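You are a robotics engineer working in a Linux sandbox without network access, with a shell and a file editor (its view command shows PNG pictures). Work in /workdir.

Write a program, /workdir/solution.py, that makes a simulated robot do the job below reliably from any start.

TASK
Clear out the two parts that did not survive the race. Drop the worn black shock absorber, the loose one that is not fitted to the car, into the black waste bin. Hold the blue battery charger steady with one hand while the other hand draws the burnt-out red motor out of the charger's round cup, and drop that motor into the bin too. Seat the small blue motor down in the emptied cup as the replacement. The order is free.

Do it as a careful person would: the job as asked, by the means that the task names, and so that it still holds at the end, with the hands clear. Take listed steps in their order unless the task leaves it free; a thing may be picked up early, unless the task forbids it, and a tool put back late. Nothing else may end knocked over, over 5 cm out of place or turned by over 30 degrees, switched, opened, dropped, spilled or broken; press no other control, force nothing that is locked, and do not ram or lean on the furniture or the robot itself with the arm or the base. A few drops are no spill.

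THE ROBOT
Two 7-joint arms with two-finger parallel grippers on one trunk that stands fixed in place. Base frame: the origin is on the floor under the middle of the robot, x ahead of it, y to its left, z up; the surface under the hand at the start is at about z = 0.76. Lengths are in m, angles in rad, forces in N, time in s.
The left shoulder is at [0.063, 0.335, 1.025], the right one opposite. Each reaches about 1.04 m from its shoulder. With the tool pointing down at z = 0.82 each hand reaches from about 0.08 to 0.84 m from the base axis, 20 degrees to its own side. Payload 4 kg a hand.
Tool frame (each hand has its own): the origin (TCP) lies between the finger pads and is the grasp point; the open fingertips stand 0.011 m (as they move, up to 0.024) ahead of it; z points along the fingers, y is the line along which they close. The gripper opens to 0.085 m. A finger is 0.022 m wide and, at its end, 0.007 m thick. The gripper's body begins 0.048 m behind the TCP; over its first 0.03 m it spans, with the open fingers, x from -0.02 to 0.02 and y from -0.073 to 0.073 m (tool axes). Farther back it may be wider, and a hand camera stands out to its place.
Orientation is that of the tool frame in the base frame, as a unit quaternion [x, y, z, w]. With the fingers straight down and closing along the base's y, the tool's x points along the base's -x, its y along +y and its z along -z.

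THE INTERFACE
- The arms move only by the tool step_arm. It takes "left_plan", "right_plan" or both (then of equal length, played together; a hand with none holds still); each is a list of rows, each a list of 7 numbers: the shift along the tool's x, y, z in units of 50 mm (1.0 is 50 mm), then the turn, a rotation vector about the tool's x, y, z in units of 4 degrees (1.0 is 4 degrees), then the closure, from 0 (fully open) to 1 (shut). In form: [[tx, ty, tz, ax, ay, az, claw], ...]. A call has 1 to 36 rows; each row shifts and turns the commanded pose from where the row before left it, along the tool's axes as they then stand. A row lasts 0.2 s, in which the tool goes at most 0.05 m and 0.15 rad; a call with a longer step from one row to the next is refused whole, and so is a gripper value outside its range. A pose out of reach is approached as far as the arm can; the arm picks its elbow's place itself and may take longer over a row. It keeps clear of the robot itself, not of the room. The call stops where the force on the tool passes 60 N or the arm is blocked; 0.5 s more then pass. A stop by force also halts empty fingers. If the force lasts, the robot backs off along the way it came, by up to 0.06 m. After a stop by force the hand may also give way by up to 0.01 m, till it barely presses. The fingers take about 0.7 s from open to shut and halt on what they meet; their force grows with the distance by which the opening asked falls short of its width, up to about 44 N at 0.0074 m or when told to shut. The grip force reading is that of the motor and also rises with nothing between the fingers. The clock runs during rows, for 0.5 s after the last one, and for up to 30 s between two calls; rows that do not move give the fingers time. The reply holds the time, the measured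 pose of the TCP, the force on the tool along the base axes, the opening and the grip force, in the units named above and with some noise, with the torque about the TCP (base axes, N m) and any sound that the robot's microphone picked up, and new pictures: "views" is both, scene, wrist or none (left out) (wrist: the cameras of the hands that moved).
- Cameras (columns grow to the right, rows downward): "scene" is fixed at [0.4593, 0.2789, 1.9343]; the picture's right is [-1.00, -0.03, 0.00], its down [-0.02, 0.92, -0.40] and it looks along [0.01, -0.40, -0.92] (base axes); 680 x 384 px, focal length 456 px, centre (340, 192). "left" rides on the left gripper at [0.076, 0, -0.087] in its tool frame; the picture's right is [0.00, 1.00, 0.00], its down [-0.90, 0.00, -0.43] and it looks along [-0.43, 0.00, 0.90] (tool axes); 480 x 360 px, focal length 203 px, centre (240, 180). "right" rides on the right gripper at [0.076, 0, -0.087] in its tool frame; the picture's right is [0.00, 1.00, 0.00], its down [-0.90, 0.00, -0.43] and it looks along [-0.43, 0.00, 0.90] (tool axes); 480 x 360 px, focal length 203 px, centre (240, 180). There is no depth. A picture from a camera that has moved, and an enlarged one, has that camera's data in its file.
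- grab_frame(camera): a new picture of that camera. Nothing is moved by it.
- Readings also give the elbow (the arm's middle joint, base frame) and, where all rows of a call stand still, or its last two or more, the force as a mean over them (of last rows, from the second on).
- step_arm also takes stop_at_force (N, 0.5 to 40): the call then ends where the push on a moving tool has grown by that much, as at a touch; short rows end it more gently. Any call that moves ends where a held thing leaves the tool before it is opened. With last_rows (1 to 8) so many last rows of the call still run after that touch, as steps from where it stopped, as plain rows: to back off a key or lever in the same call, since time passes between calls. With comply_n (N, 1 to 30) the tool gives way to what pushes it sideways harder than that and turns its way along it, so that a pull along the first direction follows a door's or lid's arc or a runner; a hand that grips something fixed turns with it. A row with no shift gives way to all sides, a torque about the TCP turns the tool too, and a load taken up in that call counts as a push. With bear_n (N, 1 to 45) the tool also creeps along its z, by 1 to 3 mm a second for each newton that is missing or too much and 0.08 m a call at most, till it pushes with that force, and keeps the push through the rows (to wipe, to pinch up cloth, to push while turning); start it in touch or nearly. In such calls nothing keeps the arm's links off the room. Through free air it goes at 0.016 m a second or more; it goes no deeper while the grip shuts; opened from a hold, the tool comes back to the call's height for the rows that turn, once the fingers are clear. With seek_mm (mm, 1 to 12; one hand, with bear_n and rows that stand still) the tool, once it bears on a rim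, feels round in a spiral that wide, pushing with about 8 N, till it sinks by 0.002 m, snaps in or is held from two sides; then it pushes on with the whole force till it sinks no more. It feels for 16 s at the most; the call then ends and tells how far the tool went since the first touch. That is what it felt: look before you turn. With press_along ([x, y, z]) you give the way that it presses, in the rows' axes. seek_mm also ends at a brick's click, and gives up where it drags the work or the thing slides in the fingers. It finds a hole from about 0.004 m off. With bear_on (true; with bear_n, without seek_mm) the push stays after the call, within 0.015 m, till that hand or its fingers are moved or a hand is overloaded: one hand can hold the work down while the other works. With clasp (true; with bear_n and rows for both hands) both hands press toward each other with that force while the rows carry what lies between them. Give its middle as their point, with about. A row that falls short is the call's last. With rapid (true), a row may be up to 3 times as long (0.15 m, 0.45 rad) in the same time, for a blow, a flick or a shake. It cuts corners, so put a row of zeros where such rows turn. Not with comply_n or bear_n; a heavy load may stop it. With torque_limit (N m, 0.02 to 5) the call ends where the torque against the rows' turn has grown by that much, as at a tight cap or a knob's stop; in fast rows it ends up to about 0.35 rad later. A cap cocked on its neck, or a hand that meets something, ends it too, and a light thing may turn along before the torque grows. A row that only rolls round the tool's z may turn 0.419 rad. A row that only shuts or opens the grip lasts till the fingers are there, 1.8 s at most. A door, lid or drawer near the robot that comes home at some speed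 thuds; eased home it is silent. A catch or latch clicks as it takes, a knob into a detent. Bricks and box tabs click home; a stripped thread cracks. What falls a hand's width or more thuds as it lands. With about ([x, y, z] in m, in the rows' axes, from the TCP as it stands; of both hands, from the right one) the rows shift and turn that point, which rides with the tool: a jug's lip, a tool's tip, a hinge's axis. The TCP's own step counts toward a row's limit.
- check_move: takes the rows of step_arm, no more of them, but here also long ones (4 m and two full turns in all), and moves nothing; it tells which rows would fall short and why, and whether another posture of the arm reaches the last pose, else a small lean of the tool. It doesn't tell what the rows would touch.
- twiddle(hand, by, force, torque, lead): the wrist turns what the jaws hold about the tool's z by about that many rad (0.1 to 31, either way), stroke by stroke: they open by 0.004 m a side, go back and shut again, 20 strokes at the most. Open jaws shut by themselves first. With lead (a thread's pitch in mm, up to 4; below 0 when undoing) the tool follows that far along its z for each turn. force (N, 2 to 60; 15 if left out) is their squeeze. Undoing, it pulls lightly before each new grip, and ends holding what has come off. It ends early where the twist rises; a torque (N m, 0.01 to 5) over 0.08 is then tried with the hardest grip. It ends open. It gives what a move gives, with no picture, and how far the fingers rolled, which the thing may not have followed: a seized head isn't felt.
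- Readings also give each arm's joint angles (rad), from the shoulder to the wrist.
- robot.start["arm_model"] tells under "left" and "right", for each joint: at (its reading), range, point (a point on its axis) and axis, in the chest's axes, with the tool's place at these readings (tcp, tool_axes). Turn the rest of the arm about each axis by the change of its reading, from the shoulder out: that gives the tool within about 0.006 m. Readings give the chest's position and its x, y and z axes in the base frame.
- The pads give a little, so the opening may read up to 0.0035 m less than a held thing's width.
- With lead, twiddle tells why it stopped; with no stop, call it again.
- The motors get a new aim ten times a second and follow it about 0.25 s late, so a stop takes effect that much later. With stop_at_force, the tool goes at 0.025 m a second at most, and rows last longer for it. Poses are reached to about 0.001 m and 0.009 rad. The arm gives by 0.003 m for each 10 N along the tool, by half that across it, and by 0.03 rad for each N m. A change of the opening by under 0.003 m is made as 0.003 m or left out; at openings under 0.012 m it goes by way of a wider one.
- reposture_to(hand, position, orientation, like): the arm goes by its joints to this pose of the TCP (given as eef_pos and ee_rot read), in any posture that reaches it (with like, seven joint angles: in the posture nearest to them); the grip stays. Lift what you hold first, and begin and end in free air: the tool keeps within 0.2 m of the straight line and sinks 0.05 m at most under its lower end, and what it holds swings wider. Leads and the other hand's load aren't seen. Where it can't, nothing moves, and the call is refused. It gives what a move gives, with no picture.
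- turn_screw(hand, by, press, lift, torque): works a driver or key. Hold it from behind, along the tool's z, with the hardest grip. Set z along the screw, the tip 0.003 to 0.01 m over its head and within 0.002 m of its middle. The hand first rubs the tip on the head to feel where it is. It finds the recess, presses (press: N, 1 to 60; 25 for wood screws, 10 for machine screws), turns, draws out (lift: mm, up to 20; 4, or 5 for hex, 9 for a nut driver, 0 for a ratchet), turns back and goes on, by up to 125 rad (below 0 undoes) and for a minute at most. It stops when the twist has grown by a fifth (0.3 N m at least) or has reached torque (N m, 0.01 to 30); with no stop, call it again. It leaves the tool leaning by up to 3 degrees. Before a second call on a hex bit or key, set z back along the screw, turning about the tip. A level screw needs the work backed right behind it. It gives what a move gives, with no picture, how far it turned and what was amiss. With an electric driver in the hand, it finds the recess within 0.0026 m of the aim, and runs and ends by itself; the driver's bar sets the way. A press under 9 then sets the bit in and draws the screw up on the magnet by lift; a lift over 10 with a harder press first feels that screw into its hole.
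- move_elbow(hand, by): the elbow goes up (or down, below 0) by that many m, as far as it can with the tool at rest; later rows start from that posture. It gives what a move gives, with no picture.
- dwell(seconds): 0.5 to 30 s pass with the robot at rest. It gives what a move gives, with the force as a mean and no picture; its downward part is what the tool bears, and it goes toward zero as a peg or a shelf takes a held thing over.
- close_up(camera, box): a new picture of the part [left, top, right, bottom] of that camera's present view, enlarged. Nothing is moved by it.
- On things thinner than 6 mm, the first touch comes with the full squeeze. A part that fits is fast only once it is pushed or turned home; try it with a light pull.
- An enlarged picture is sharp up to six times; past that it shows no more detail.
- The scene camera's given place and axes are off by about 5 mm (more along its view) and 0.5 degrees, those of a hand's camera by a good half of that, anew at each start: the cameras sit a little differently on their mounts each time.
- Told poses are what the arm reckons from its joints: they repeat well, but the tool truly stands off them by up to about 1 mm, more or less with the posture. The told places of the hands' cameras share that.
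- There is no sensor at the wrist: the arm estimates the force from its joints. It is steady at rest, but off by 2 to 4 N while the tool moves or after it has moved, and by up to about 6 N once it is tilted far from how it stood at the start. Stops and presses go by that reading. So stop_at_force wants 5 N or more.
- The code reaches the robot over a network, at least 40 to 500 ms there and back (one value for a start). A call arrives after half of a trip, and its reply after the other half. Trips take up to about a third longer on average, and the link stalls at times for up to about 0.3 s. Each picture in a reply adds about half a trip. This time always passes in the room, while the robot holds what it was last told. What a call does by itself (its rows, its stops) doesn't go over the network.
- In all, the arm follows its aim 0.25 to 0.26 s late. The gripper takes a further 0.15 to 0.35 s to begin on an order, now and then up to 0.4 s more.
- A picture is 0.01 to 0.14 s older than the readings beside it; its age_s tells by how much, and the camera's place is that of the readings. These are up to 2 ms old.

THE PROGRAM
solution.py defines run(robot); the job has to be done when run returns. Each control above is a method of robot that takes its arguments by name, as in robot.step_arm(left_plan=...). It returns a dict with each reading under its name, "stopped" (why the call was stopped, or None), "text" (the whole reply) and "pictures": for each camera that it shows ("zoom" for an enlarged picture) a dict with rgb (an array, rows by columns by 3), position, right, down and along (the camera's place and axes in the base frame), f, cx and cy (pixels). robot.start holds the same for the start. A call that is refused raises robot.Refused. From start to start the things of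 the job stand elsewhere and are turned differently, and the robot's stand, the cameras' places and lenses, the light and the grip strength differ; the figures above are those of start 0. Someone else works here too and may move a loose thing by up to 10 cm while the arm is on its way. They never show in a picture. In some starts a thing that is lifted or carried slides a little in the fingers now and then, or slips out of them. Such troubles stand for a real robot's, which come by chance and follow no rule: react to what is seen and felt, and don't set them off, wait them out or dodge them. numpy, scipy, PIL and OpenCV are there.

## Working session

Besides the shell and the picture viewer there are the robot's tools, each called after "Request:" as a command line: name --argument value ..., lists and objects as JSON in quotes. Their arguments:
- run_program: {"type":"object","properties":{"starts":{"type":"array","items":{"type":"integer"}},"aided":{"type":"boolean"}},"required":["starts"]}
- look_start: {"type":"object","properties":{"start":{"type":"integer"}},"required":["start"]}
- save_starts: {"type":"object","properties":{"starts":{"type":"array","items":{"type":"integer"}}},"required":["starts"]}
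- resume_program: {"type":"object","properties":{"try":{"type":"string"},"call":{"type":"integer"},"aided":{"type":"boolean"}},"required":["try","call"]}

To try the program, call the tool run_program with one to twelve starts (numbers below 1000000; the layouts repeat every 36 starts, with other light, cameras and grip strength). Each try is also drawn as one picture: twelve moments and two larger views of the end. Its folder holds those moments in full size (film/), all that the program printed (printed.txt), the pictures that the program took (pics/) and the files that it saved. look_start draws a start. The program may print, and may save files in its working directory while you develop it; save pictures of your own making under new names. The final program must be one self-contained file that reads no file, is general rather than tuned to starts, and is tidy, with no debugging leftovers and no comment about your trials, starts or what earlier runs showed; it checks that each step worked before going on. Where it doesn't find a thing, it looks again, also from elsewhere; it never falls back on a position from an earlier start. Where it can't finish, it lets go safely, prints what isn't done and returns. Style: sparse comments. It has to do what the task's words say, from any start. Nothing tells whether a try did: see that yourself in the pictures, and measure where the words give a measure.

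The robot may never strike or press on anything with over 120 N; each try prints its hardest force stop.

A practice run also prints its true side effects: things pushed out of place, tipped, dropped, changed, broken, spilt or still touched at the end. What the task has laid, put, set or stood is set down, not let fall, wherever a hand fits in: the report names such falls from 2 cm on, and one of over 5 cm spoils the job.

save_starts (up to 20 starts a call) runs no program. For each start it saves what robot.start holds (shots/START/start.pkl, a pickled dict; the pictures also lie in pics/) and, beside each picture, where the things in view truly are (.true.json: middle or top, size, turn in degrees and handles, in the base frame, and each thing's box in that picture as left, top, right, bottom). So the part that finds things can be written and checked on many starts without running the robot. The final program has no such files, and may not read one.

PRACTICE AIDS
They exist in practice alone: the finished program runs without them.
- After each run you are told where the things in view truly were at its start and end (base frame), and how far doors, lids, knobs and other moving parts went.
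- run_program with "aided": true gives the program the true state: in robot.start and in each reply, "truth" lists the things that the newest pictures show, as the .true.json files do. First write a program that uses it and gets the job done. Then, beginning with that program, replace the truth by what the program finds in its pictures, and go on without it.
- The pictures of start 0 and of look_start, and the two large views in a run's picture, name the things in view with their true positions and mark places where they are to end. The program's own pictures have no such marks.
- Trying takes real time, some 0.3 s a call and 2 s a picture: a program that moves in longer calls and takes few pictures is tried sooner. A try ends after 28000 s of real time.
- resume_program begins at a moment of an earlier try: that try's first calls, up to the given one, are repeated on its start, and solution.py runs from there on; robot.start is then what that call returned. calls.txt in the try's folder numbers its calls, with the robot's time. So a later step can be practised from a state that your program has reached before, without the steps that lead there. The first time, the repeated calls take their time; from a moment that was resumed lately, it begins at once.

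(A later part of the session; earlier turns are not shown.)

```bash
cd /workdir; cat dev/p4_job.py | head -340
```

```text
STAND_OFF, LIFT, PUSH = 0.075, 0.06, 0.1


def tip_drop(rotation, width):
    """How far the lowest corner of the fingertips lies under the TCP."""
    return (-rotation[..., 2, 2] * tip_reach(width) + 0.011 * np.abs(rotation[..., 2, 0])
            + (width / 2 + 0.005) * np.abs(rotation[..., 2, 1]))


def closing_room(position, rotation, widest, narrowest, solids):
    """How near the fingertips come to the solids while they close."""
    width, x, side, y, back = grid(np.linspace(widest, narrowest, 4), [-0.011, 0, 0.011], [-1, 1], [0, 0.007], [0, 0.006])
    corners = np.c_[x, side * (width / 2 + y), tip_reach(width) - back]
    near = [solid for solid in solids if distance_to([solid], position[:1]).min(initial=1) < 0.15]
    return distance_to(near, position[:, None] + corners @ rotation.transpose(0, 2, 1)).min(1)


def camera_under(rotation):
    return rotation[:, 2, 0] < -0.1


def motor_grips(pose):
    """Tool poses that grip the can near its top, and the style of each: its tilt, roll and depth on the motor."""
    base, axis = pose[0], pose[1][:, 2]
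    side = unit(np.cross(UP, axis)) if axis[2] < 0.99 else np.array([0.0, 1, 0])
    styles = np.transpose(grid(np.radians(np.arange(0, 161, 5)), [0, np.pi], [0.013, 0.006]))
    azimuth, style = grid(np.radians(np.arange(-180, 180, 10)), np.arange(len(styles)))
    tilt, roll, depth = styles[style].T
    rotation = np.array([np.cross(side, axis), side, axis]).T @ leaning(azimuth, tilt, roll)
    position = base + axis * 0.0395 - rotation[:, :, 2] * (tip_reach(2 * MOTOR_RADIUS) - depth)[:, None]
    floor = base[2] - MOTOR_RADIUS * np.hypot(*axis[:2])
    keep = (rotation[:, 2, 2] < 0.1) & (position[:, 2] - tip_drop(rotation, 2 * MOTOR_RADIUS) > floor + 0.001)
    keep &= (depth > 0.01) | (tilt > 0.5)
    return position[keep], rotation[keep], style[keep], 100 * (depth[keep] - 0.013)


def shock_grips(pose, places, solids):
    """Tool poses that grip the shock absorber across its body at these places along it, and the merit of each."""
    middle, axis = pose[0], pose[1][:, 2]
    skew, tilt, roll, along, over = grid(np.radians(np.arange(-55, 56, 5)), np.radians(np.arange(-65, 66, 5)),
                                         [0, np.pi], places, [0.0015, 0.0055])
    azimuth, pivot = np.arctan2(axis[1], axis[0]), middle + axis * along[:, None]
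    rotation = leaning(azimuth + skew, tilt, roll)
    position = pivot - rotation[:, :, 2] * (tip_reach(2 * SHOCK_RADIUS) - 0.005)
    position[:, 2] = middle[2] - SHOCK_RADIUS + over + tip_drop(rotation, 2 * SHOCK_RADIUS)
    # The closing fingers swing it square to them.
    share, end = grid(np.linspace(0, 1, 4), [-SHOCK_LENGTH / 2, SHOCK_LENGTH / 2])
    room = distance_to(solids, pivot[:, None] + heading(azimuth + skew[:, None] * share) * (end - along[:, None])[..., None])
    merit = -3 * skew ** 2 - 0.8 * np.abs(tilt) - 400 * over - 0.3 * camera_under(rotation)
    return position, rotation, np.where(room.min(1) < np.minimum(room[:, :2].min(1) - 0.001, 0.006), -np.inf, merit)


def end_grips(name, pose, solids):
    """Tool poses that grip a lying thing by its two ends, and the merit of each."""
    axis, tip = pose[1][:, 2], tip_reach(0.06)
    middle = pose[0] + axis * (0 if name == "shock" else MOTOR_SHAFT / 2)
    tilt, roll, aside, depth = grid(np.radians(np.arange(-70, 71, 5)), [0, np.pi], [-0.007, -0.004, 0, 0.004, 0.007],
                                    [0.0025, 0.004, 0.008])
    rotation = leaning(np.arctan2(axis[1], axis[0]) + np.pi / 2 + 0 * tilt, tilt, roll)
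    position = middle - rotation[:, :, 0] * aside[:, None] - rotation[:, :, 2] * (tip - depth)[:, None]
    margin = np.min([closing_room(position, rotation, OPEN, 0.06, solids), depth, 0.011 - np.abs(aside)], axis=0)
    return position, rotation, 500 * margin - 4 - np.abs(tilt) - 0.3 * camera_under(rotation)


class Reach:
    """One way for a hand to come to a pose along its fingers."""

    def __init__(self, hand, index, position, rotation, width, trail, merit):
        self.hand, self.index, self.position, self.rotation = hand, index, position, rotation
        self.width, self.trail, self.merit = width, trail, merit
        self.ready = position - rotation[:, 2] * STAND_OFF


class Handler:
    """Takes, carries and sets down things, one at a time."""

    def __init__(self, robot):
        self.pilot = Pilot(robot)
        self.sight = Sight(self.pilot)
        self.hand = self.held = self.grasp = self.rest = None
        self.failed = []

    def reaches(self, hand, position, rotation, width, merit, solids, onward=UP * LIFT, most=40):
        """The best ways to these poses and onward from them, with the postures from the stand-off point on."""
        pilot, arm = self.pilot, self.pilot.arms[hand]
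        balls = hand_balls(width)
        centres = position[:, None] + balls[:, :3] @ rotation.transpose(0, 2, 1)
        fits = np.flatnonzero((distance_to(solids, centres) - balls[:, 3] - balls[:, 4]).min(1) > 0)
        q, index = arm.postures(position[fits], rotation[fits], (-1.0, -0.5, 0.0, 0.5, 1.0))
        good = arm.slack(q) > 0.12
        q, index = q[good], fits[index[good]]
        if not len(q):
            return []
        wide = balls[balls[:, 3] > 0.01]
        room = pilot.clearance(hand, q, solids, wide)
        score = (merit[index] + 40 * np.minimum(room, 0.03) + 2 * np.minimum(arm.slack(q), 0.45)
                 - 0.12 * np.linalg.norm(q - pilot.joints(hand), axis=1) - 0.1 * q[:, 2] ** 2)
        for reach in [reach for reach in self.failed if reach.hand == hand]:
            score -= 2 * ((np.linalg.norm(position[index] - reach.position, axis=1) < 0.02)
                          & ((rotation[index] * reach.rotation).sum((1, 2)) > 2.85))
        best = [k for k in np.argsort(-score) if room[k] > 0][:12 * most]
        if not best:
            return []
        q, index, score = q[best], index[best], score[best]
        p, r, shares = position[index], rotation[index], np.linspace(0.2, 1, 5)
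        back, good = arm.follow(q, *between(p, r, p - r[:, :, 2] * STAND_OFF, r, shares))
        good &= (pilot.clearance(hand, back, solids, balls).min(1) > 0) & (arm.slack(back).min(1) > 0.08)
        on, free = arm.follow(q, *between(p, r, p + onward, r, shares))
        good &= free & (pilot.clearance(hand, on, solids, wide).min(1) > 0) & (arm.slack(on).min(1) > 0.05)
        trail = np.concatenate([back[:, ::-1], q[:, None], on], 1)
        picks = np.flatnonzero(good)
        picks = picks[np.sort(np.unique(index[picks], return_index=True)[1])][:most]
        return [Reach(hand, index[k], p[k], r[k], width, trail[k], score[k]) for k in picks]

    def is_at(self, reach):
        p, r = self.pilot.aim[reach.hand]
        return np.linalg.norm(p - reach.ready) < 0.04 and (r * reach.rotation).sum() > 2.85

    def come_to(self, reach):
        pilot, hand = self.pilot, reach.hand
        if abs(pilot.width(hand) - reach.width) > 0.003:
            pilot.grip(hand, reach.width)
        if not self.is_at(reach) or np.abs(pilot.joints(hand) - reach.trail[0]).max() > 0.15:
            pilot.travel(hand, reach.trail[0], self.sight.solids(), reach.trail[1:])
        pilot.glide(hand, [(reach.ready, reach.rotation)])

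    def close_in(self, name, plan):
        """Goes to the stand-off point of the best reach, looks from there and plans anew until the plan holds."""
        looker = None
        for _ in range(8):
            self.sight.need(name)
            reaches = looker and plan((looker,)) or plan(HANDS)
            if not reaches and name in self.sight.glimpsed:
                self.sight.search(name)
                continue
            if not reaches:
                raise NoWay(f"no hand can get at the {NAMES[name]}")
            reach = max(reaches, key=lambda r: r.merit + 0.5 * self.is_at(r))
            holds = reach.hand == looker and self.is_at(reach)
            try:
                self.come_to(reach)
            except NoWay:
                self.failed.append(reach)
                looker = None
                continue
            if holds:
                return reach
            looker = reach.hand
            self.sight.inspect(name, looker)
        raise Trouble(f"the hand does not get to the {NAMES[name]}")

    def pinch(self, name, reach, thinnest, thickest):
        """Goes in, watching that the thing stays where it is, and grips; or else backs out."""
        pilot, hand = self.pilot, reach.hand
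        for way_left in (0.04, 0.0):
            goal = reach.position - reach.rotation[:, 2] * way_left
            if self.sight.has_moved(name, hand):
                pilot.glide(hand, [(reach.ready, reach.rotation)])
                self.sight.inspect(name, hand)
                raise Upset(f"the {NAMES[name]} was moved")
            pilot.glide(hand, [(goal, reach.rotation)], 0.02, stop_at_force=9)
            if np.linalg.norm(pilot.pose(hand)[0] - goal) > 0.005:
                break
        else:
            if thinnest < pilot.grip(hand, 0) < thickest:
                return
        self.failed.append(reach)
        self.back_out(reach)
        raise Trouble(f"the grip missed the {NAMES[name]}")

    def back_out(self, reach, rise=0.0):
        pilot, hand = self.pilot, reach.hand
        pilot.grip(hand, reach.width)
        if rise:
            pilot.shift(hand, UP * rise)
        p, r = pilot.aim[hand]
        for _ in range(2):
            if not pilot.glide(hand, [(p - r[:, 2] * STAND_OFF, r)], 0.02):
                break

    def take(self, name, reach):
        pilot, hand = self.pilot, reach.hand
        by_ends = abs(reach.rotation[:, 1] @ self.sight.known[name][1][:, 2]) > 0.9
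        self.pinch(name, reach, *((0.035, 0.07) if by_ends else (0.009, 0.025) if name == "shock" else (0.031, 0.039)))
        (p, r), (base, turned) = pilot.aim[hand], self.sight.known.pop(name)
        base, turned = (base - p) @ r, r.T @ turned
        if not by_ends:
            # The fingers draw the thing to their middle and square to them.
            base[1], turned = 0, Rotation.align_vectors([turned[:, 2] * [1, 0, 1]], [turned[:, 2]])[0].as_matrix() @ turned
        self.hand, self.held, self.rest = hand, name, r @ turned
        self.set_grasp((base, turned))
        self.failed.append(reach)
        self.check_hold(pilot.shift(hand, UP * LIFT, 0.012))
        self.failed.pop()

    def opening(self):
        return min(max(self.pilot.width(self.hand) + 0.016, 0.04), OPEN)

    def set_grasp(self, grasp):
        """Notes the held thing's pose in the tool frame."""
        along, radius = ((-0.024, 0, 0.024), 0.01) if self.held == "shock" else ((0.012, 0.035), 0.021)
        self.grasp = grasp
        self.pilot.load[self.hand] = np.array([[*(grasp[0] + grasp[1][:, 2] * s), radius, 0.002] for s in along])

    def let_go(self):
        self.pilot.load[self.hand] = np.empty((0, 5))
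        self.hand = self.held = None

    def check_hold(self, stopped=None):
        pilot, hand, name = self.pilot, self.hand, self.held
        if stopped:
            pilot.stay(hand, 4)
        if pilot.width(hand) < 0.0015:
            self.let_go()
            self.sight.lost[name] = pilot.pose(hand)[0]
            pilot.call("dwell", seconds=2)
            raise Upset(f"the {NAMES[name]} slipped out of the fingers")
        if stopped:
            raise Trouble(f"the {hand} arm was stopped: {stopped}")

    def fall_risk(self, points):
        """Cost per metre of carrying the thing here: a fall is worse from high up, on other things or near an edge."""
        sight = self.sight
        spots = np.concatenate([points[..., :2], 0 * points[..., :1] + 0.79], -1)
        crowded = ramp(distance_to([solid for solid in sight.solids(("bin",)) if solid[7] > 0.78], spots), 0.09, 0.02)
        crowded = np.maximum(crowded, ~within(TABLE, local(sight.known["bench"], points), -0.1))
        crowded = crowded + 3 * ramp(distance_to([post(lump, 0.0, 0.8) for lump in sight.lumps], spots), 0.12, 0.05)
        risk = 0.5 + (points[..., 2] - TABLE_Z) * (6 + 30 * crowded)
        if self.held == "blue":
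            return risk + 50 * (sight.in_bin(points, -0.03) & (points[..., 2] > BIN_TOP))
        return np.where(sight.in_bin(points, 0.025), 0.5, risk)

    def carry(self, position, rotation, merit):
        """Carries the held thing to one of the tool poses, low and over open bench where it can. Returns which."""
        pilot, hand, solids = self.pilot, self.hand, self.sight.solids()
        arm, random = pilot.arms[hand], pilot.random
        q, index = arm.postures(position, rotation, (-1.0, -0.5, 0.0, 0.5, 1.0))
        room = pilot.clearance(hand, q, solids) if len(q) else np.empty(0)
        good = (room > 0) & (arm.slack(q) > 0.12)
        if not good.any():
            raise NoWay(f"the {hand} hand cannot bring the {NAMES[self.held]} there")
        score = (merit[index] + 30 * np.minimum(room, 0.03) + 2 * np.minimum(arm.slack(q), 0.4))[good]
        q, index = q[good], index[good]
        p0, r0 = pilot.aim[hand]
        twist = Rotation.from_matrix(r0.T @ rotation[index]).as_rotvec()
        odds = np.exp(2 * (score - 0.5 * np.linalg.norm(twist, axis=1)))
        count = 500
        pick = random.choice(len(q), count, p=odds / odds.sum())
        p3, r3 = position[index[pick]], rotation[index[pick]]
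        spread = 0.3 * np.linalg.norm((p3 - p0)[:, :2], axis=1, keepdims=True)
        p1 = p0 + (p3 - p0) * random.uniform(0, 0.9, (count, 1))
        p1[:, :2] += random.normal(size=(count, 2)) * spread * random.uniform(0, 1, (count, 1))
        p1[:, 2] = p0[2] + random.exponential(0.03, count)
        p2 = p1.copy()
        p2[:, 2] = np.maximum(p1[:, 2], p3[:, 2])
        shares = np.sort(random.uniform(0, 1, (count, 2)))
        r1, r2 = (r0 @ Rotation.from_rotvec(twist[pick] * shares[:, k, None]).as_matrix() for k in (0, 1))
        stations = [(np.tile(p0, (count, 1)), np.tile(r0, (count, 1, 1))), (p1, r1), (p2, r2), (p3, r3)]
        legs = [between(*a, *b, np.arange(1, 15) / 14) for a, b in itertools.pairwise(stations)]
        path, turned = (np.concatenate(part, 1) for part in zip(*legs))
        trail, good = arm.follow(np.tile(pilot.joints(hand), (count, 1)), path, turned)
        room = pilot.clearance(hand, trail, solids)
        travelled = np.linalg.norm(path - p0, axis=2)
        good &= (room > np.minimum(pilot.clearance(hand, pilot.joints(hand), solids) - 0.002 + 0.2 * travelled, 0)).all(1)
        good &= arm.slack(trail[:, 3:]).min(1) > 0.06
        steps = np.linalg.norm(np.diff(path, axis=1), axis=2)
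        worth = (merit[index[pick]] + 2 * np.minimum(arm.slack(trail[:, -1]), 0.4) + 20 * np.minimum(room[:, -1], 0.03)
                 + 40 * np.minimum(room + 0.3 * np.maximum(0, 0.1 - travelled), 0.025).min(1)
                 - (steps * self.fall_risk(path[:, 1:])).sum(1) - 0.2 * np.linalg.norm(twist[pick], axis=1))
        if good.any():
            k = np.flatnonzero(good)[np.argmax(worth[good])]
            pilot.make_way(other(hand), trail[k], solids)
            self.check_hold()
            self.check_hold(pilot.glide(hand, [(p[k], r[k]) for p, r in stations[1:]], 0.035))
            return index[pick[k]]
        k = np.argmax(score - 0.2 * np.linalg.norm(q - pilot.joints(hand), axis=1))
        try:
            pilot.travel(hand, q[k], solids)
        except Trouble:
            pilot.stay(hand, 4)
            raise
        finally:
            self.check_hold()
        return index[k]

    def hover(self, position, rotation, merit):
        """Carries the held thing to just over one of these poses of its own. Returns the hand's way down to it."""
        turned = rotation @ self.grasp[1].T
        ways = self.reaches(self.hand, position - turned @ self.grasp[0], turned, self.opening(), merit,
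                            self.sight.solids(), most=72)
        if not ways:
            raise NoWay(f"the {self.hand} hand cannot set the {NAMES[self.held]} down there")
        return ways[self.carry(*(np.array(part) for part in zip(*((w.position + UP * LIFT, w.rotation, w.merit) for w in ways))))]

    def release(self, way):
        """Opens the fingers round the thing where it stands, and backs out."""
        (p, r), name = self.pilot.pose(self.hand), self.held
        self.sight.note(name, (p + r @ self.grasp[0], r @ self.grasp[1]))
        self.let_go()
        self.back_out(way)

    def put_down(self):
        """Sets the held thing on open bench that both hands reach: upright if it can, or else pointing at the robot."""
        sight, pilot = self.sight, self.pilot
        spots = np.transpose(grid(np.arange(0.3, 0.85, 0.03), np.arange(-0.45, 0.46, 0.03), [0.79]))
        levels = np.array([[sight.ground(spot + off) for off in 0.05 * heading(np.arange(8) * np.pi / 4)] for spot in spots])
        room = distance_to([solid for solid in sight.solids() if solid[7] > 0.775] + sight.cords_near(spots[0], 2), spots)
        good = (np.ptp(levels, axis=1) == 0) & (room > 0.05) & within(TABLE, local(sight.known["bench"], spots), -0.1)
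        worth = (15 * np.minimum(room, 0.12) - 4 * np.linalg.norm(spots[:, :2] - [0.55, 0], axis=1)
                 - 2 * np.linalg.norm(spots - pilot.aim[self.hand][0], axis=1))
        best = [k for k in np.argsort(-worth) if good[k]][:60:2]
        rests = [(np.eye(3), 0.0, 2.0)] if self.held != "shock" else []
        if not rests or self.rest[2, 2] < 0.3:
            rests.append((self.rest, SHOCK_RADIUS if self.held == "shock" else MOTOR_RADIUS, 0.0))
        spot, yaw, rest = grid(np.array(best, int), np.radians(np.arange(0, 360, 15)), np.arange(len(rests)))
        rotation, height, bonus = (np.array(part)[rest] for part in zip(*rests))
        rotation = turn(UP, yaw) @ rotation
        way = self.hover(np.c_[spots[spot, :2], levels[spot, 0] + height], rotation, worth[spot] + bonus - rotation[:, 0, 2])
        pilot.shift(self.hand, -UP * (LIFT + 0.006), 0.015, stop_at_force=6)
        self.check_hold()
        self.release(way)


class Job(Handler):
    """The task's three steps."""

    def drop_poses(self):
        """Tool poses over the bin, and the merit of each: the steeper the hand, the deeper it gets in."""
        tilts = np.radians([0, 15, 30, 45, 50, 55, 60, 65, 75, 90])
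        azimuth, tilt, roll, inward = grid(np.radians(np.arange(-180, 180, 15)), tilts, [0, np.pi], [0, 0.025, 0.05])
        position = np.r_[self.sight.known["bin"][0][:2], BIN_TOP + 0.07] - heading(azimuth) * inward[:, None]
        merit = -25 * inward - 3 * np.maximum(tilt - 0.15, 0) - 6 * np.maximum(tilt - 0.9, 0)
        return position, leaning(azimuth, tilt, roll), merit

    def bin_merit(self, hand):
        """How well this hand gets over the bin; minus infinity if it does not."""
        position, rotation, merit = self.drop_poses()
        q, index = self.pilot.arms[hand].postures(position, rotation, (0.0,))
```

```bash
cd /workdir; cat dev/p4_job.py | tail -n +341
```

```text
        if not len(q):
            return -np.inf
        good = (self.pilot.arms[hand].slack(q) > 0.15) & (self.pilot.clearance(hand, q, self.sight.solids(), both=False) > 0.005)
        return 0.5 * merit[index[good]].max(initial=-np.inf)

    def lower_into_bin(self, lowest):
        """Goes as deep into the bin as the hand has room, for a short fall; it first turns upright where that helps."""
        pilot, hand, pose = self.pilot, self.hand, self.sight.known["bin"]
        (p, r), arm = pilot.aim[hand], pilot.arms[hand]
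        solids = self.sight.solids(("bin",)) + bin_wall_solids(pose)
        dx, dy, z = grid(np.arange(-0.04, 0.041, 0.01), np.arange(-0.04, 0.041, 0.01), np.arange(lowest, p[2], 0.02))
        goals, shares = np.c_[pose[0][0] + dx, pose[0][1] + dy, z], np.arange(1, 11) / 10
        start, found = np.tile(pilot.joints(hand), (len(z), 1)), []
        lean = Rotation.align_vectors([-UP], [r[:, 2]])[0].as_rotvec()
        for share in (0, 0.5, 1) if np.linalg.norm(lean) > 0.3 else (0,):
            turned = turn(lean, share) @ r
            legs = between(p + 0 * goals, r, p, turned, shares[1::2]), between(p, turned, goals, turned, shares)
            trail, good = arm.follow(start, *(np.concatenate(part, 1) for part in zip(*legs)))
            room = np.minimum(pilot.clearance(hand, trail, solids, both=True).min(1),
                              pilot.clearance(hand, trail, solids, hand_balls(self.opening())).min(1))
            good &= (room > 0) & (arm.slack(trail).min(1) > 0.05)
            merit = 5 * np.minimum(room, 0.012) - z - 1.2 * np.hypot(dx, dy) - 0.03 * share
            found += [(merit[k], goals[k], turned) for k in np.flatnonzero(good)]
        if found:
            _, goal, turned = best_first(found)[0]
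            self.check_hold(pilot.glide(hand, [(p, turned), (goal, turned)]))

    def throw_away(self):
        pilot, sight, hand = self.pilot, self.sight, self.hand
        sight.follow_bin("scene")
        for _ in range(4):
            self.carry(*self.drop_poses())
            sure = sight.follow_bin(hand)
            if not sure:
                sight.follow_bin("scene")
            if sight.in_bin(pilot.pose(hand)[0], 0.055):
                break
        else:
            raise Trouble("the hand does not get over the bin")
        above = pilot.aim[hand][0]
        try:
            self.lower_into_bin(BIN_TOP - 0.01 if not sure else 0.95 if self.held == "shock" else 0.85)
            pilot.grip(hand, self.opening())
            self.let_go()
            pilot.stay(hand, 2)
        finally:
            pilot.glide(hand, [(above, pilot.aim[hand][1])])
        sight.follow_bin(hand)  # the fall may have shifted it
        if pilot.grip(hand, 0) > 0.003:
            raise Trouble("something is still between the fingers")

    def grip_reaches(self, name, hand, styles=None, most=40):
        """Ways to grip a loose thing; styles, if given, holds the merit of each usable style of grip on a motor."""
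        sight, pose = self.sight, self.sight.known[name]
        others = sight.solids((name,))
        if name == "shock":
            grips = [(*shock_grips(pose, (-0.008, -0.004, 0.002), others), (0.036, 0.046, 0.056), 2 * SHOCK_RADIUS),
                     (*shock_grips(pose, (-0.012, -0.002, 0.008), others), (0.03,), 2 * SHOCK_RADIUS)]
        else:
            position, rotation, style, merit = motor_grips(pose)
            merit = merit - 1.2 * np.abs(np.arccos(np.clip(-rotation[:, 2, 2], -1, 1)) - 0.35) - 0.3 * camera_under(rotation)
            if styles is not None:
                merit = merit + [styles.get(s, -np.inf) for s in style]
            grips = [(position, rotation, merit - loss, (width,), 2 * MOTOR_RADIUS) for width, loss in ((0.06, 0), (0.048, 0.6))]
        if styles is None and abs(pose[1][2, 2]) < 0.2:
            grips.append((*end_grips(name, pose, others), (OPEN,), 0.06))
        cords = sight.cords_near(pose[0], 0.08)
        for solids in [sight.solids() + cords] + [sight.solids()] * bool(cords):
            for position, rotation, merit, widths, shut in grips:
                found = []
                for width in widths:
                    free = np.isfinite(merit) & (closing_room(position, rotation, width, shut, others) > 0)
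                    found += self.reaches(hand, position[free], rotation[free], width, merit[free], solids, most=most)
                if found:
                    return found
        return []

    def waste_reaches(self, name, hands, most=20):
        found = []
        for hand in hands:
            merit = self.bin_merit(hand)
            for reach in self.grip_reaches(name, hand, most=most) if np.isfinite(merit) else []:
                reach.merit += merit
                found.append(reach)
        return found

    def push_reaches(self, hands):
        """Ways for shut fingers to get behind the shock absorber where it lies along the pit board's edge."""
        sight = self.sight
        if not sight.board_edge():
            return []
        out, push = sight.board_edge()
        along = unit(push)
        if any(sight.cords_near(sight.known["shock"][0] + push * share, 0.03) for share in np.linspace(0.3, 1.1, 15)):
            return []
        tilt, cant, aside = grid(np.radians(np.arange(0, 46, 5)), [0, 0.12, 0.24], [0.004, 0.006])
        rotation = turn(np.cross(UP, out), cant) @ leaning(np.arctan2(along[1], along[0]) + 0 * tilt, -tilt)
        position = sight.known["shock"][0] + out * aside[:, None] - along * 0.05 - rotation[:, :, 2] * tip_reach(0)
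        position[:, 2] = PLATE_Z + 0.001 + tip_drop(rotation, 0.004)
        solids = [solid for solid in sight.solids() if solid[7] != BOARD_Z]
        return [reach for hand in hands for reach in
                self.reaches(hand, position, rotation, 0.0, -tilt - 2 * cant - 100 * aside, solids, along * PUSH)]

    def push_out(self):
        """Slides the shock absorber along the pit board's edge, stroke by stroke, till it lies free."""
        pilot, sight = self.pilot, self.sight
        for _ in range(5):
            if not sight.board_edge():
                return
            reach = self.close_in("shock", self.push_reaches)
            hand, push = reach.hand, sight.board_edge()[1]
            pilot.glide(hand, [(reach.position, reach.rotation)], 0.02, stop_at_force=9)
            if np.linalg.norm(pilot.pose(hand)[0] - reach.position) < 0.004:
                pilot.shift(hand, unit(push) * min(np.linalg.norm(push) + 0.009, PUSH), 0.01, stop_at_force=15)
            else:
                self.failed.append(reach)
            self.back_out(reach)
            sight.inspect("shock", hand)

    def pick_up(self, name, plan):
        """Takes a loose thing by one of the planned grips; if there is none, it is first moved to a better place."""
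        def any_grip(hands):
            return [reach for hand in hands for reach in self.grip_reaches(name, hand)]

        try:
            reach = self.close_in(name, plan)
        except NoWay:
            if name == "shock" and self.sight.board_edge() and not any_grip(HANDS):
                self.push_out()
            else:
                self.take(name, self.close_in(name, any_grip))
                self.put_down()
            reach = self.close_in(name, plan)
        self.take(name, reach)

    def hold_reaches(self, hand):
        """Pinches on the walls of the charger's battery tray, with the fingertips just over its deck."""
        charger = self.sight.known["charger"]
        spots = [(-0.0735, 0.038, np.pi / 2), (0.0735, 0.04, np.pi / 2)]
        spots += [(x, y, 0.0) for x in (-0.052, -0.025, 0.0, 0.03) for y in (0.0665, 0.0095)]
        spot, tilt, roll = grid(np.arange(len(spots)), np.radians(np.arange(-65, 66, 5)), [0, np.pi])
        spots = np.array(spots)[spot]
        rotation = leaning(yaw_of(charger) + spots[:, 2], tilt, roll)
        position = np.c_[placed(charger, spots[:, :2]), DECK_Z + 0.002 + tip_drop(rotation, 0)]
        position[:, :2] -= rotation[:, :2, 2] * (tip_reach(0) - 0.004)
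        merit = -np.abs(tilt) - 0.3 * camera_under(rotation) + 6 * np.linalg.norm(spots[:, :2] - CUP, axis=1)
        return self.reaches(hand, position, rotation, 0.022, merit, self.sight.solids(), 0 * UP, 60)

    def paired_holds(self, hands):
        """Holds on the charger that leave the other hand room to draw the red motor."""
        self.sight.need("red")
        pilot, found = self.pilot, []
        for hand in hands:
            draws = self.grip_reaches("red", other(hand), most=150)
            if not draws:
                continue
            merits = np.array([draw.merit for draw in draws]) + max(self.bin_merit(other(hand)), -5)
            trails = np.vstack([draw.trail[[0, 5, -1]] for draw in draws])
            centres, radii, _ = pilot.arms[other(hand)].body(trails, hand_balls(0.06))
            for hold in self.hold_reaches(hand):
                body, body_radii, _ = pilot.arms[hand].body(hold.trail[-1], hand_balls(0.003))
                gap = gap_between(centres, radii, body[0], body_radii).reshape(-1, 3).min(1)
                if gap.max() > 0.022:
                    hold.merit += (merits + 40 * np.minimum(gap, 0.06))[gap > 0.022].max()
                    found.append(hold)
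        return found

    def draw_red(self):
        pilot = self.pilot
        hold = self.close_in("charger", self.paired_holds)
        self.pinch("charger", hold, 0.001, 0.008)
        try:
            pilot.bear(hold.hand, 14, bear_on=True)
            pilot.busy = hold.hand
            self.take("red", self.close_in("red", lambda _: self.grip_reaches("red", other(hold.hand))))
        except NoWay:
            self.failed.append(hold)
            raise
        finally:
            pilot.busy = None
            self.back_out(hold, 0.008)

    def discard(self, name):
        sight = self.sight
        last = sight.lost.get(name)
        if last is not None and sight.in_bin(last, 0.035) and last[2] > 0.84:
            del sight.lost[name]
            return
        sight.need(name)
        if sight.in_bin(sight.known[name][0], 0.02):
            del sight.known[name]
            return
        if name == "red" and np.linalg.norm(sight.known[name][0] - sight.cup()) < 0.025:
            self.draw_red()
        else:
            self.pick_up(name, lambda hands: self.waste_reaches(name, hands))
        self.throw_away()

    def blue_reaches(self, hands):
        """Grips on the blue motor with which the hand also gets down to the cup."""
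        position, rotation, style, merit = motor_grips(upright(*self.sight.cup()))
        merit -= 3 * np.maximum(np.arccos(np.clip(-rotation[:, 2, 2], -1, 1)) - 0.6, 0)
        found = []
        for hand in hands:
            seats = self.reaches(hand, position, rotation, 0.052, merit, self.sight.solids(("blue",)), most=2000)
            styles = {style[seat.index]: 0.5 * seat.merit for seat in reversed(seats)}
            found += self.grip_reaches("blue", hand, styles)
        return found

    def lower_into_cup(self):
        """Lines the held motor up with the cup by sight and lowers it by feel. True if it got to the cup's floor."""
        pilot, sight, hand = self.pilot, self.sight, self.hand

        def over_cup(gap):
            r = pilot.aim[hand][1]
            r = pointing(r @ self.grasp[1][:, 2]).T @ r
            return sight.cup() + UP * gap - r @ self.grasp[0], r

        def height():
            p, r = pilot.pose(hand)
            return (p + r @ self.grasp[0])[2] - CUP_FLOOR_Z

        view = sight.look(hand)
        self.set_grasp(sight.in_hand(hand, "blue", self.grasp, view))
        if view.likeness("charger", sight.known["charger"])[1] < 0.25 or not sight.detect("charger", hand, view):
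            sight.follow_charger()
        if np.linalg.norm(over_cup(LIFT)[0] - pilot.aim[hand][0]) > 0.025:
            return False
        self.check_hold(pilot.glide(hand, [over_cup(0.045)], 0.015))
        pilot.shift(hand, -UP * 0.055, 0.01, stop_at_force=8)
        if height() > 0.003:
            pilot.bear(hand, 10)
        if height() > 0.007:
            pilot.bear(hand, 10, seek_mm=7)
        self.check_hold()
        if height() < 0.007:
            return True
        self.check_hold(pilot.glide(hand, [(pilot.aim[hand][0] + UP * 0.02, pilot.aim[hand][1]), over_cup(LIFT)], 0.015))
        return False

    def seat_blue(self):
        sight = self.sight
        sight.need("blue")
        if not sight.in_cup("blue"):
            if sight.known["blue"][1][2, 2] < 0.9:
                sight.search("charger")  # a sideways grip hides the cup from the hand's camera later on
            self.pick_up("blue", self.blue_reaches)
            yaws = np.radians(np.arange(0, 360, 5))
            for _ in range(4):
                way = self.hover(np.tile(sight.cup(), (len(yaws), 1)), turn(UP, yaws), 0 * yaws)
                if self.lower_into_cup():
                    break
                self.failed.append(way)
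            else:
                raise Trouble("the blue motor does not go into the cup")
            self.release(way)
            view = sight.look(way.hand)
            sight.detect("charger", way.hand, view)
            if not (sight.detect("blue", way.hand, view) and sight.in_cup("blue")):
                sight.search("blue")
        if not sight.in_cup("blue"):
            raise Trouble("the blue motor is not down in the cup")

    def cup_is_free(self):
        sight = self.sight
        place = sight.known["red"][0] if "red" in sight.known else sight.lost.get("red")
        return place is None or np.linalg.norm((place - sight.cup())[:2]) > 0.06

    def free_hands(self):
        """Sets down what is still held; failing that, lowers it till it touches something."""
        try:
            if self.held:
                self.put_down()
        except Trouble:
            if self.held:
                hand, name = self.hand, self.held
                self.pilot.shift(hand, -UP * 0.35, 0.02, stop_at_force=6)
                self.pilot.grip(hand, 0.06)
                self.let_go()
                self.sight.lost[name] = self.pilot.pose(hand)[0] * [1, 1, 0]
                self.pilot.shift(hand, UP * 0.1)

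    def work(self, undone):
        """Does the steps in undone, which maps each to the reason why it is not done yet."""
        sight = self.sight
        sight.orient()
        sight.need("charger")
        with contextlib.suppress(Missing):
            sight.need("blue")  # so that the arms keep clear of it
        sight.note("red", upright(*sight.cup()))
        queue, setbacks = list(undone), dict.fromkeys(undone, 0.0)
        while queue:
            name = queue.pop(0)
            try:
                if name != "blue":
                    self.discard(name)
                elif self.cup_is_free():
                    self.seat_blue()
                else:
                    raise Trouble("the cup is not empty")
                del undone[name]
            except Exception as trouble:
                undone[name] = str(trouble)
                self.free_hands()
                if isinstance(trouble, NoWay) and not sight.in_cup(name):
                    sight.forget(name)
                setbacks[name] += {Upset: 0.5, Missing: 2}.get(type(trouble), 1)
                if setbacks[name] < 4:
                    queue.insert(0 if isinstance(trouble, Upset) else len(queue), name)


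def run(robot):
    job = Job(robot)
    undone = dict.fromkeys(("red", "shock", "blue"), "it was not begun")
    try:
        job.work(undone)
        for hand in HANDS:
            if job.pilot.pose(hand)[0][2] < 1.15:
                job.pilot.park(hand, job.sight.solids())
    except Exception as trouble:
        print(f"Stopped: {trouble}.")
    for name, reason in undone.items():
        print(f"Not done: the {NAMES[name]} is not in the {'cup' if name == 'blue' else 'bin'} ({reason}).")
    if not undone:
        print("Done: the shock absorber and the red motor are in the bin, and the blue motor is in the cup.")
```

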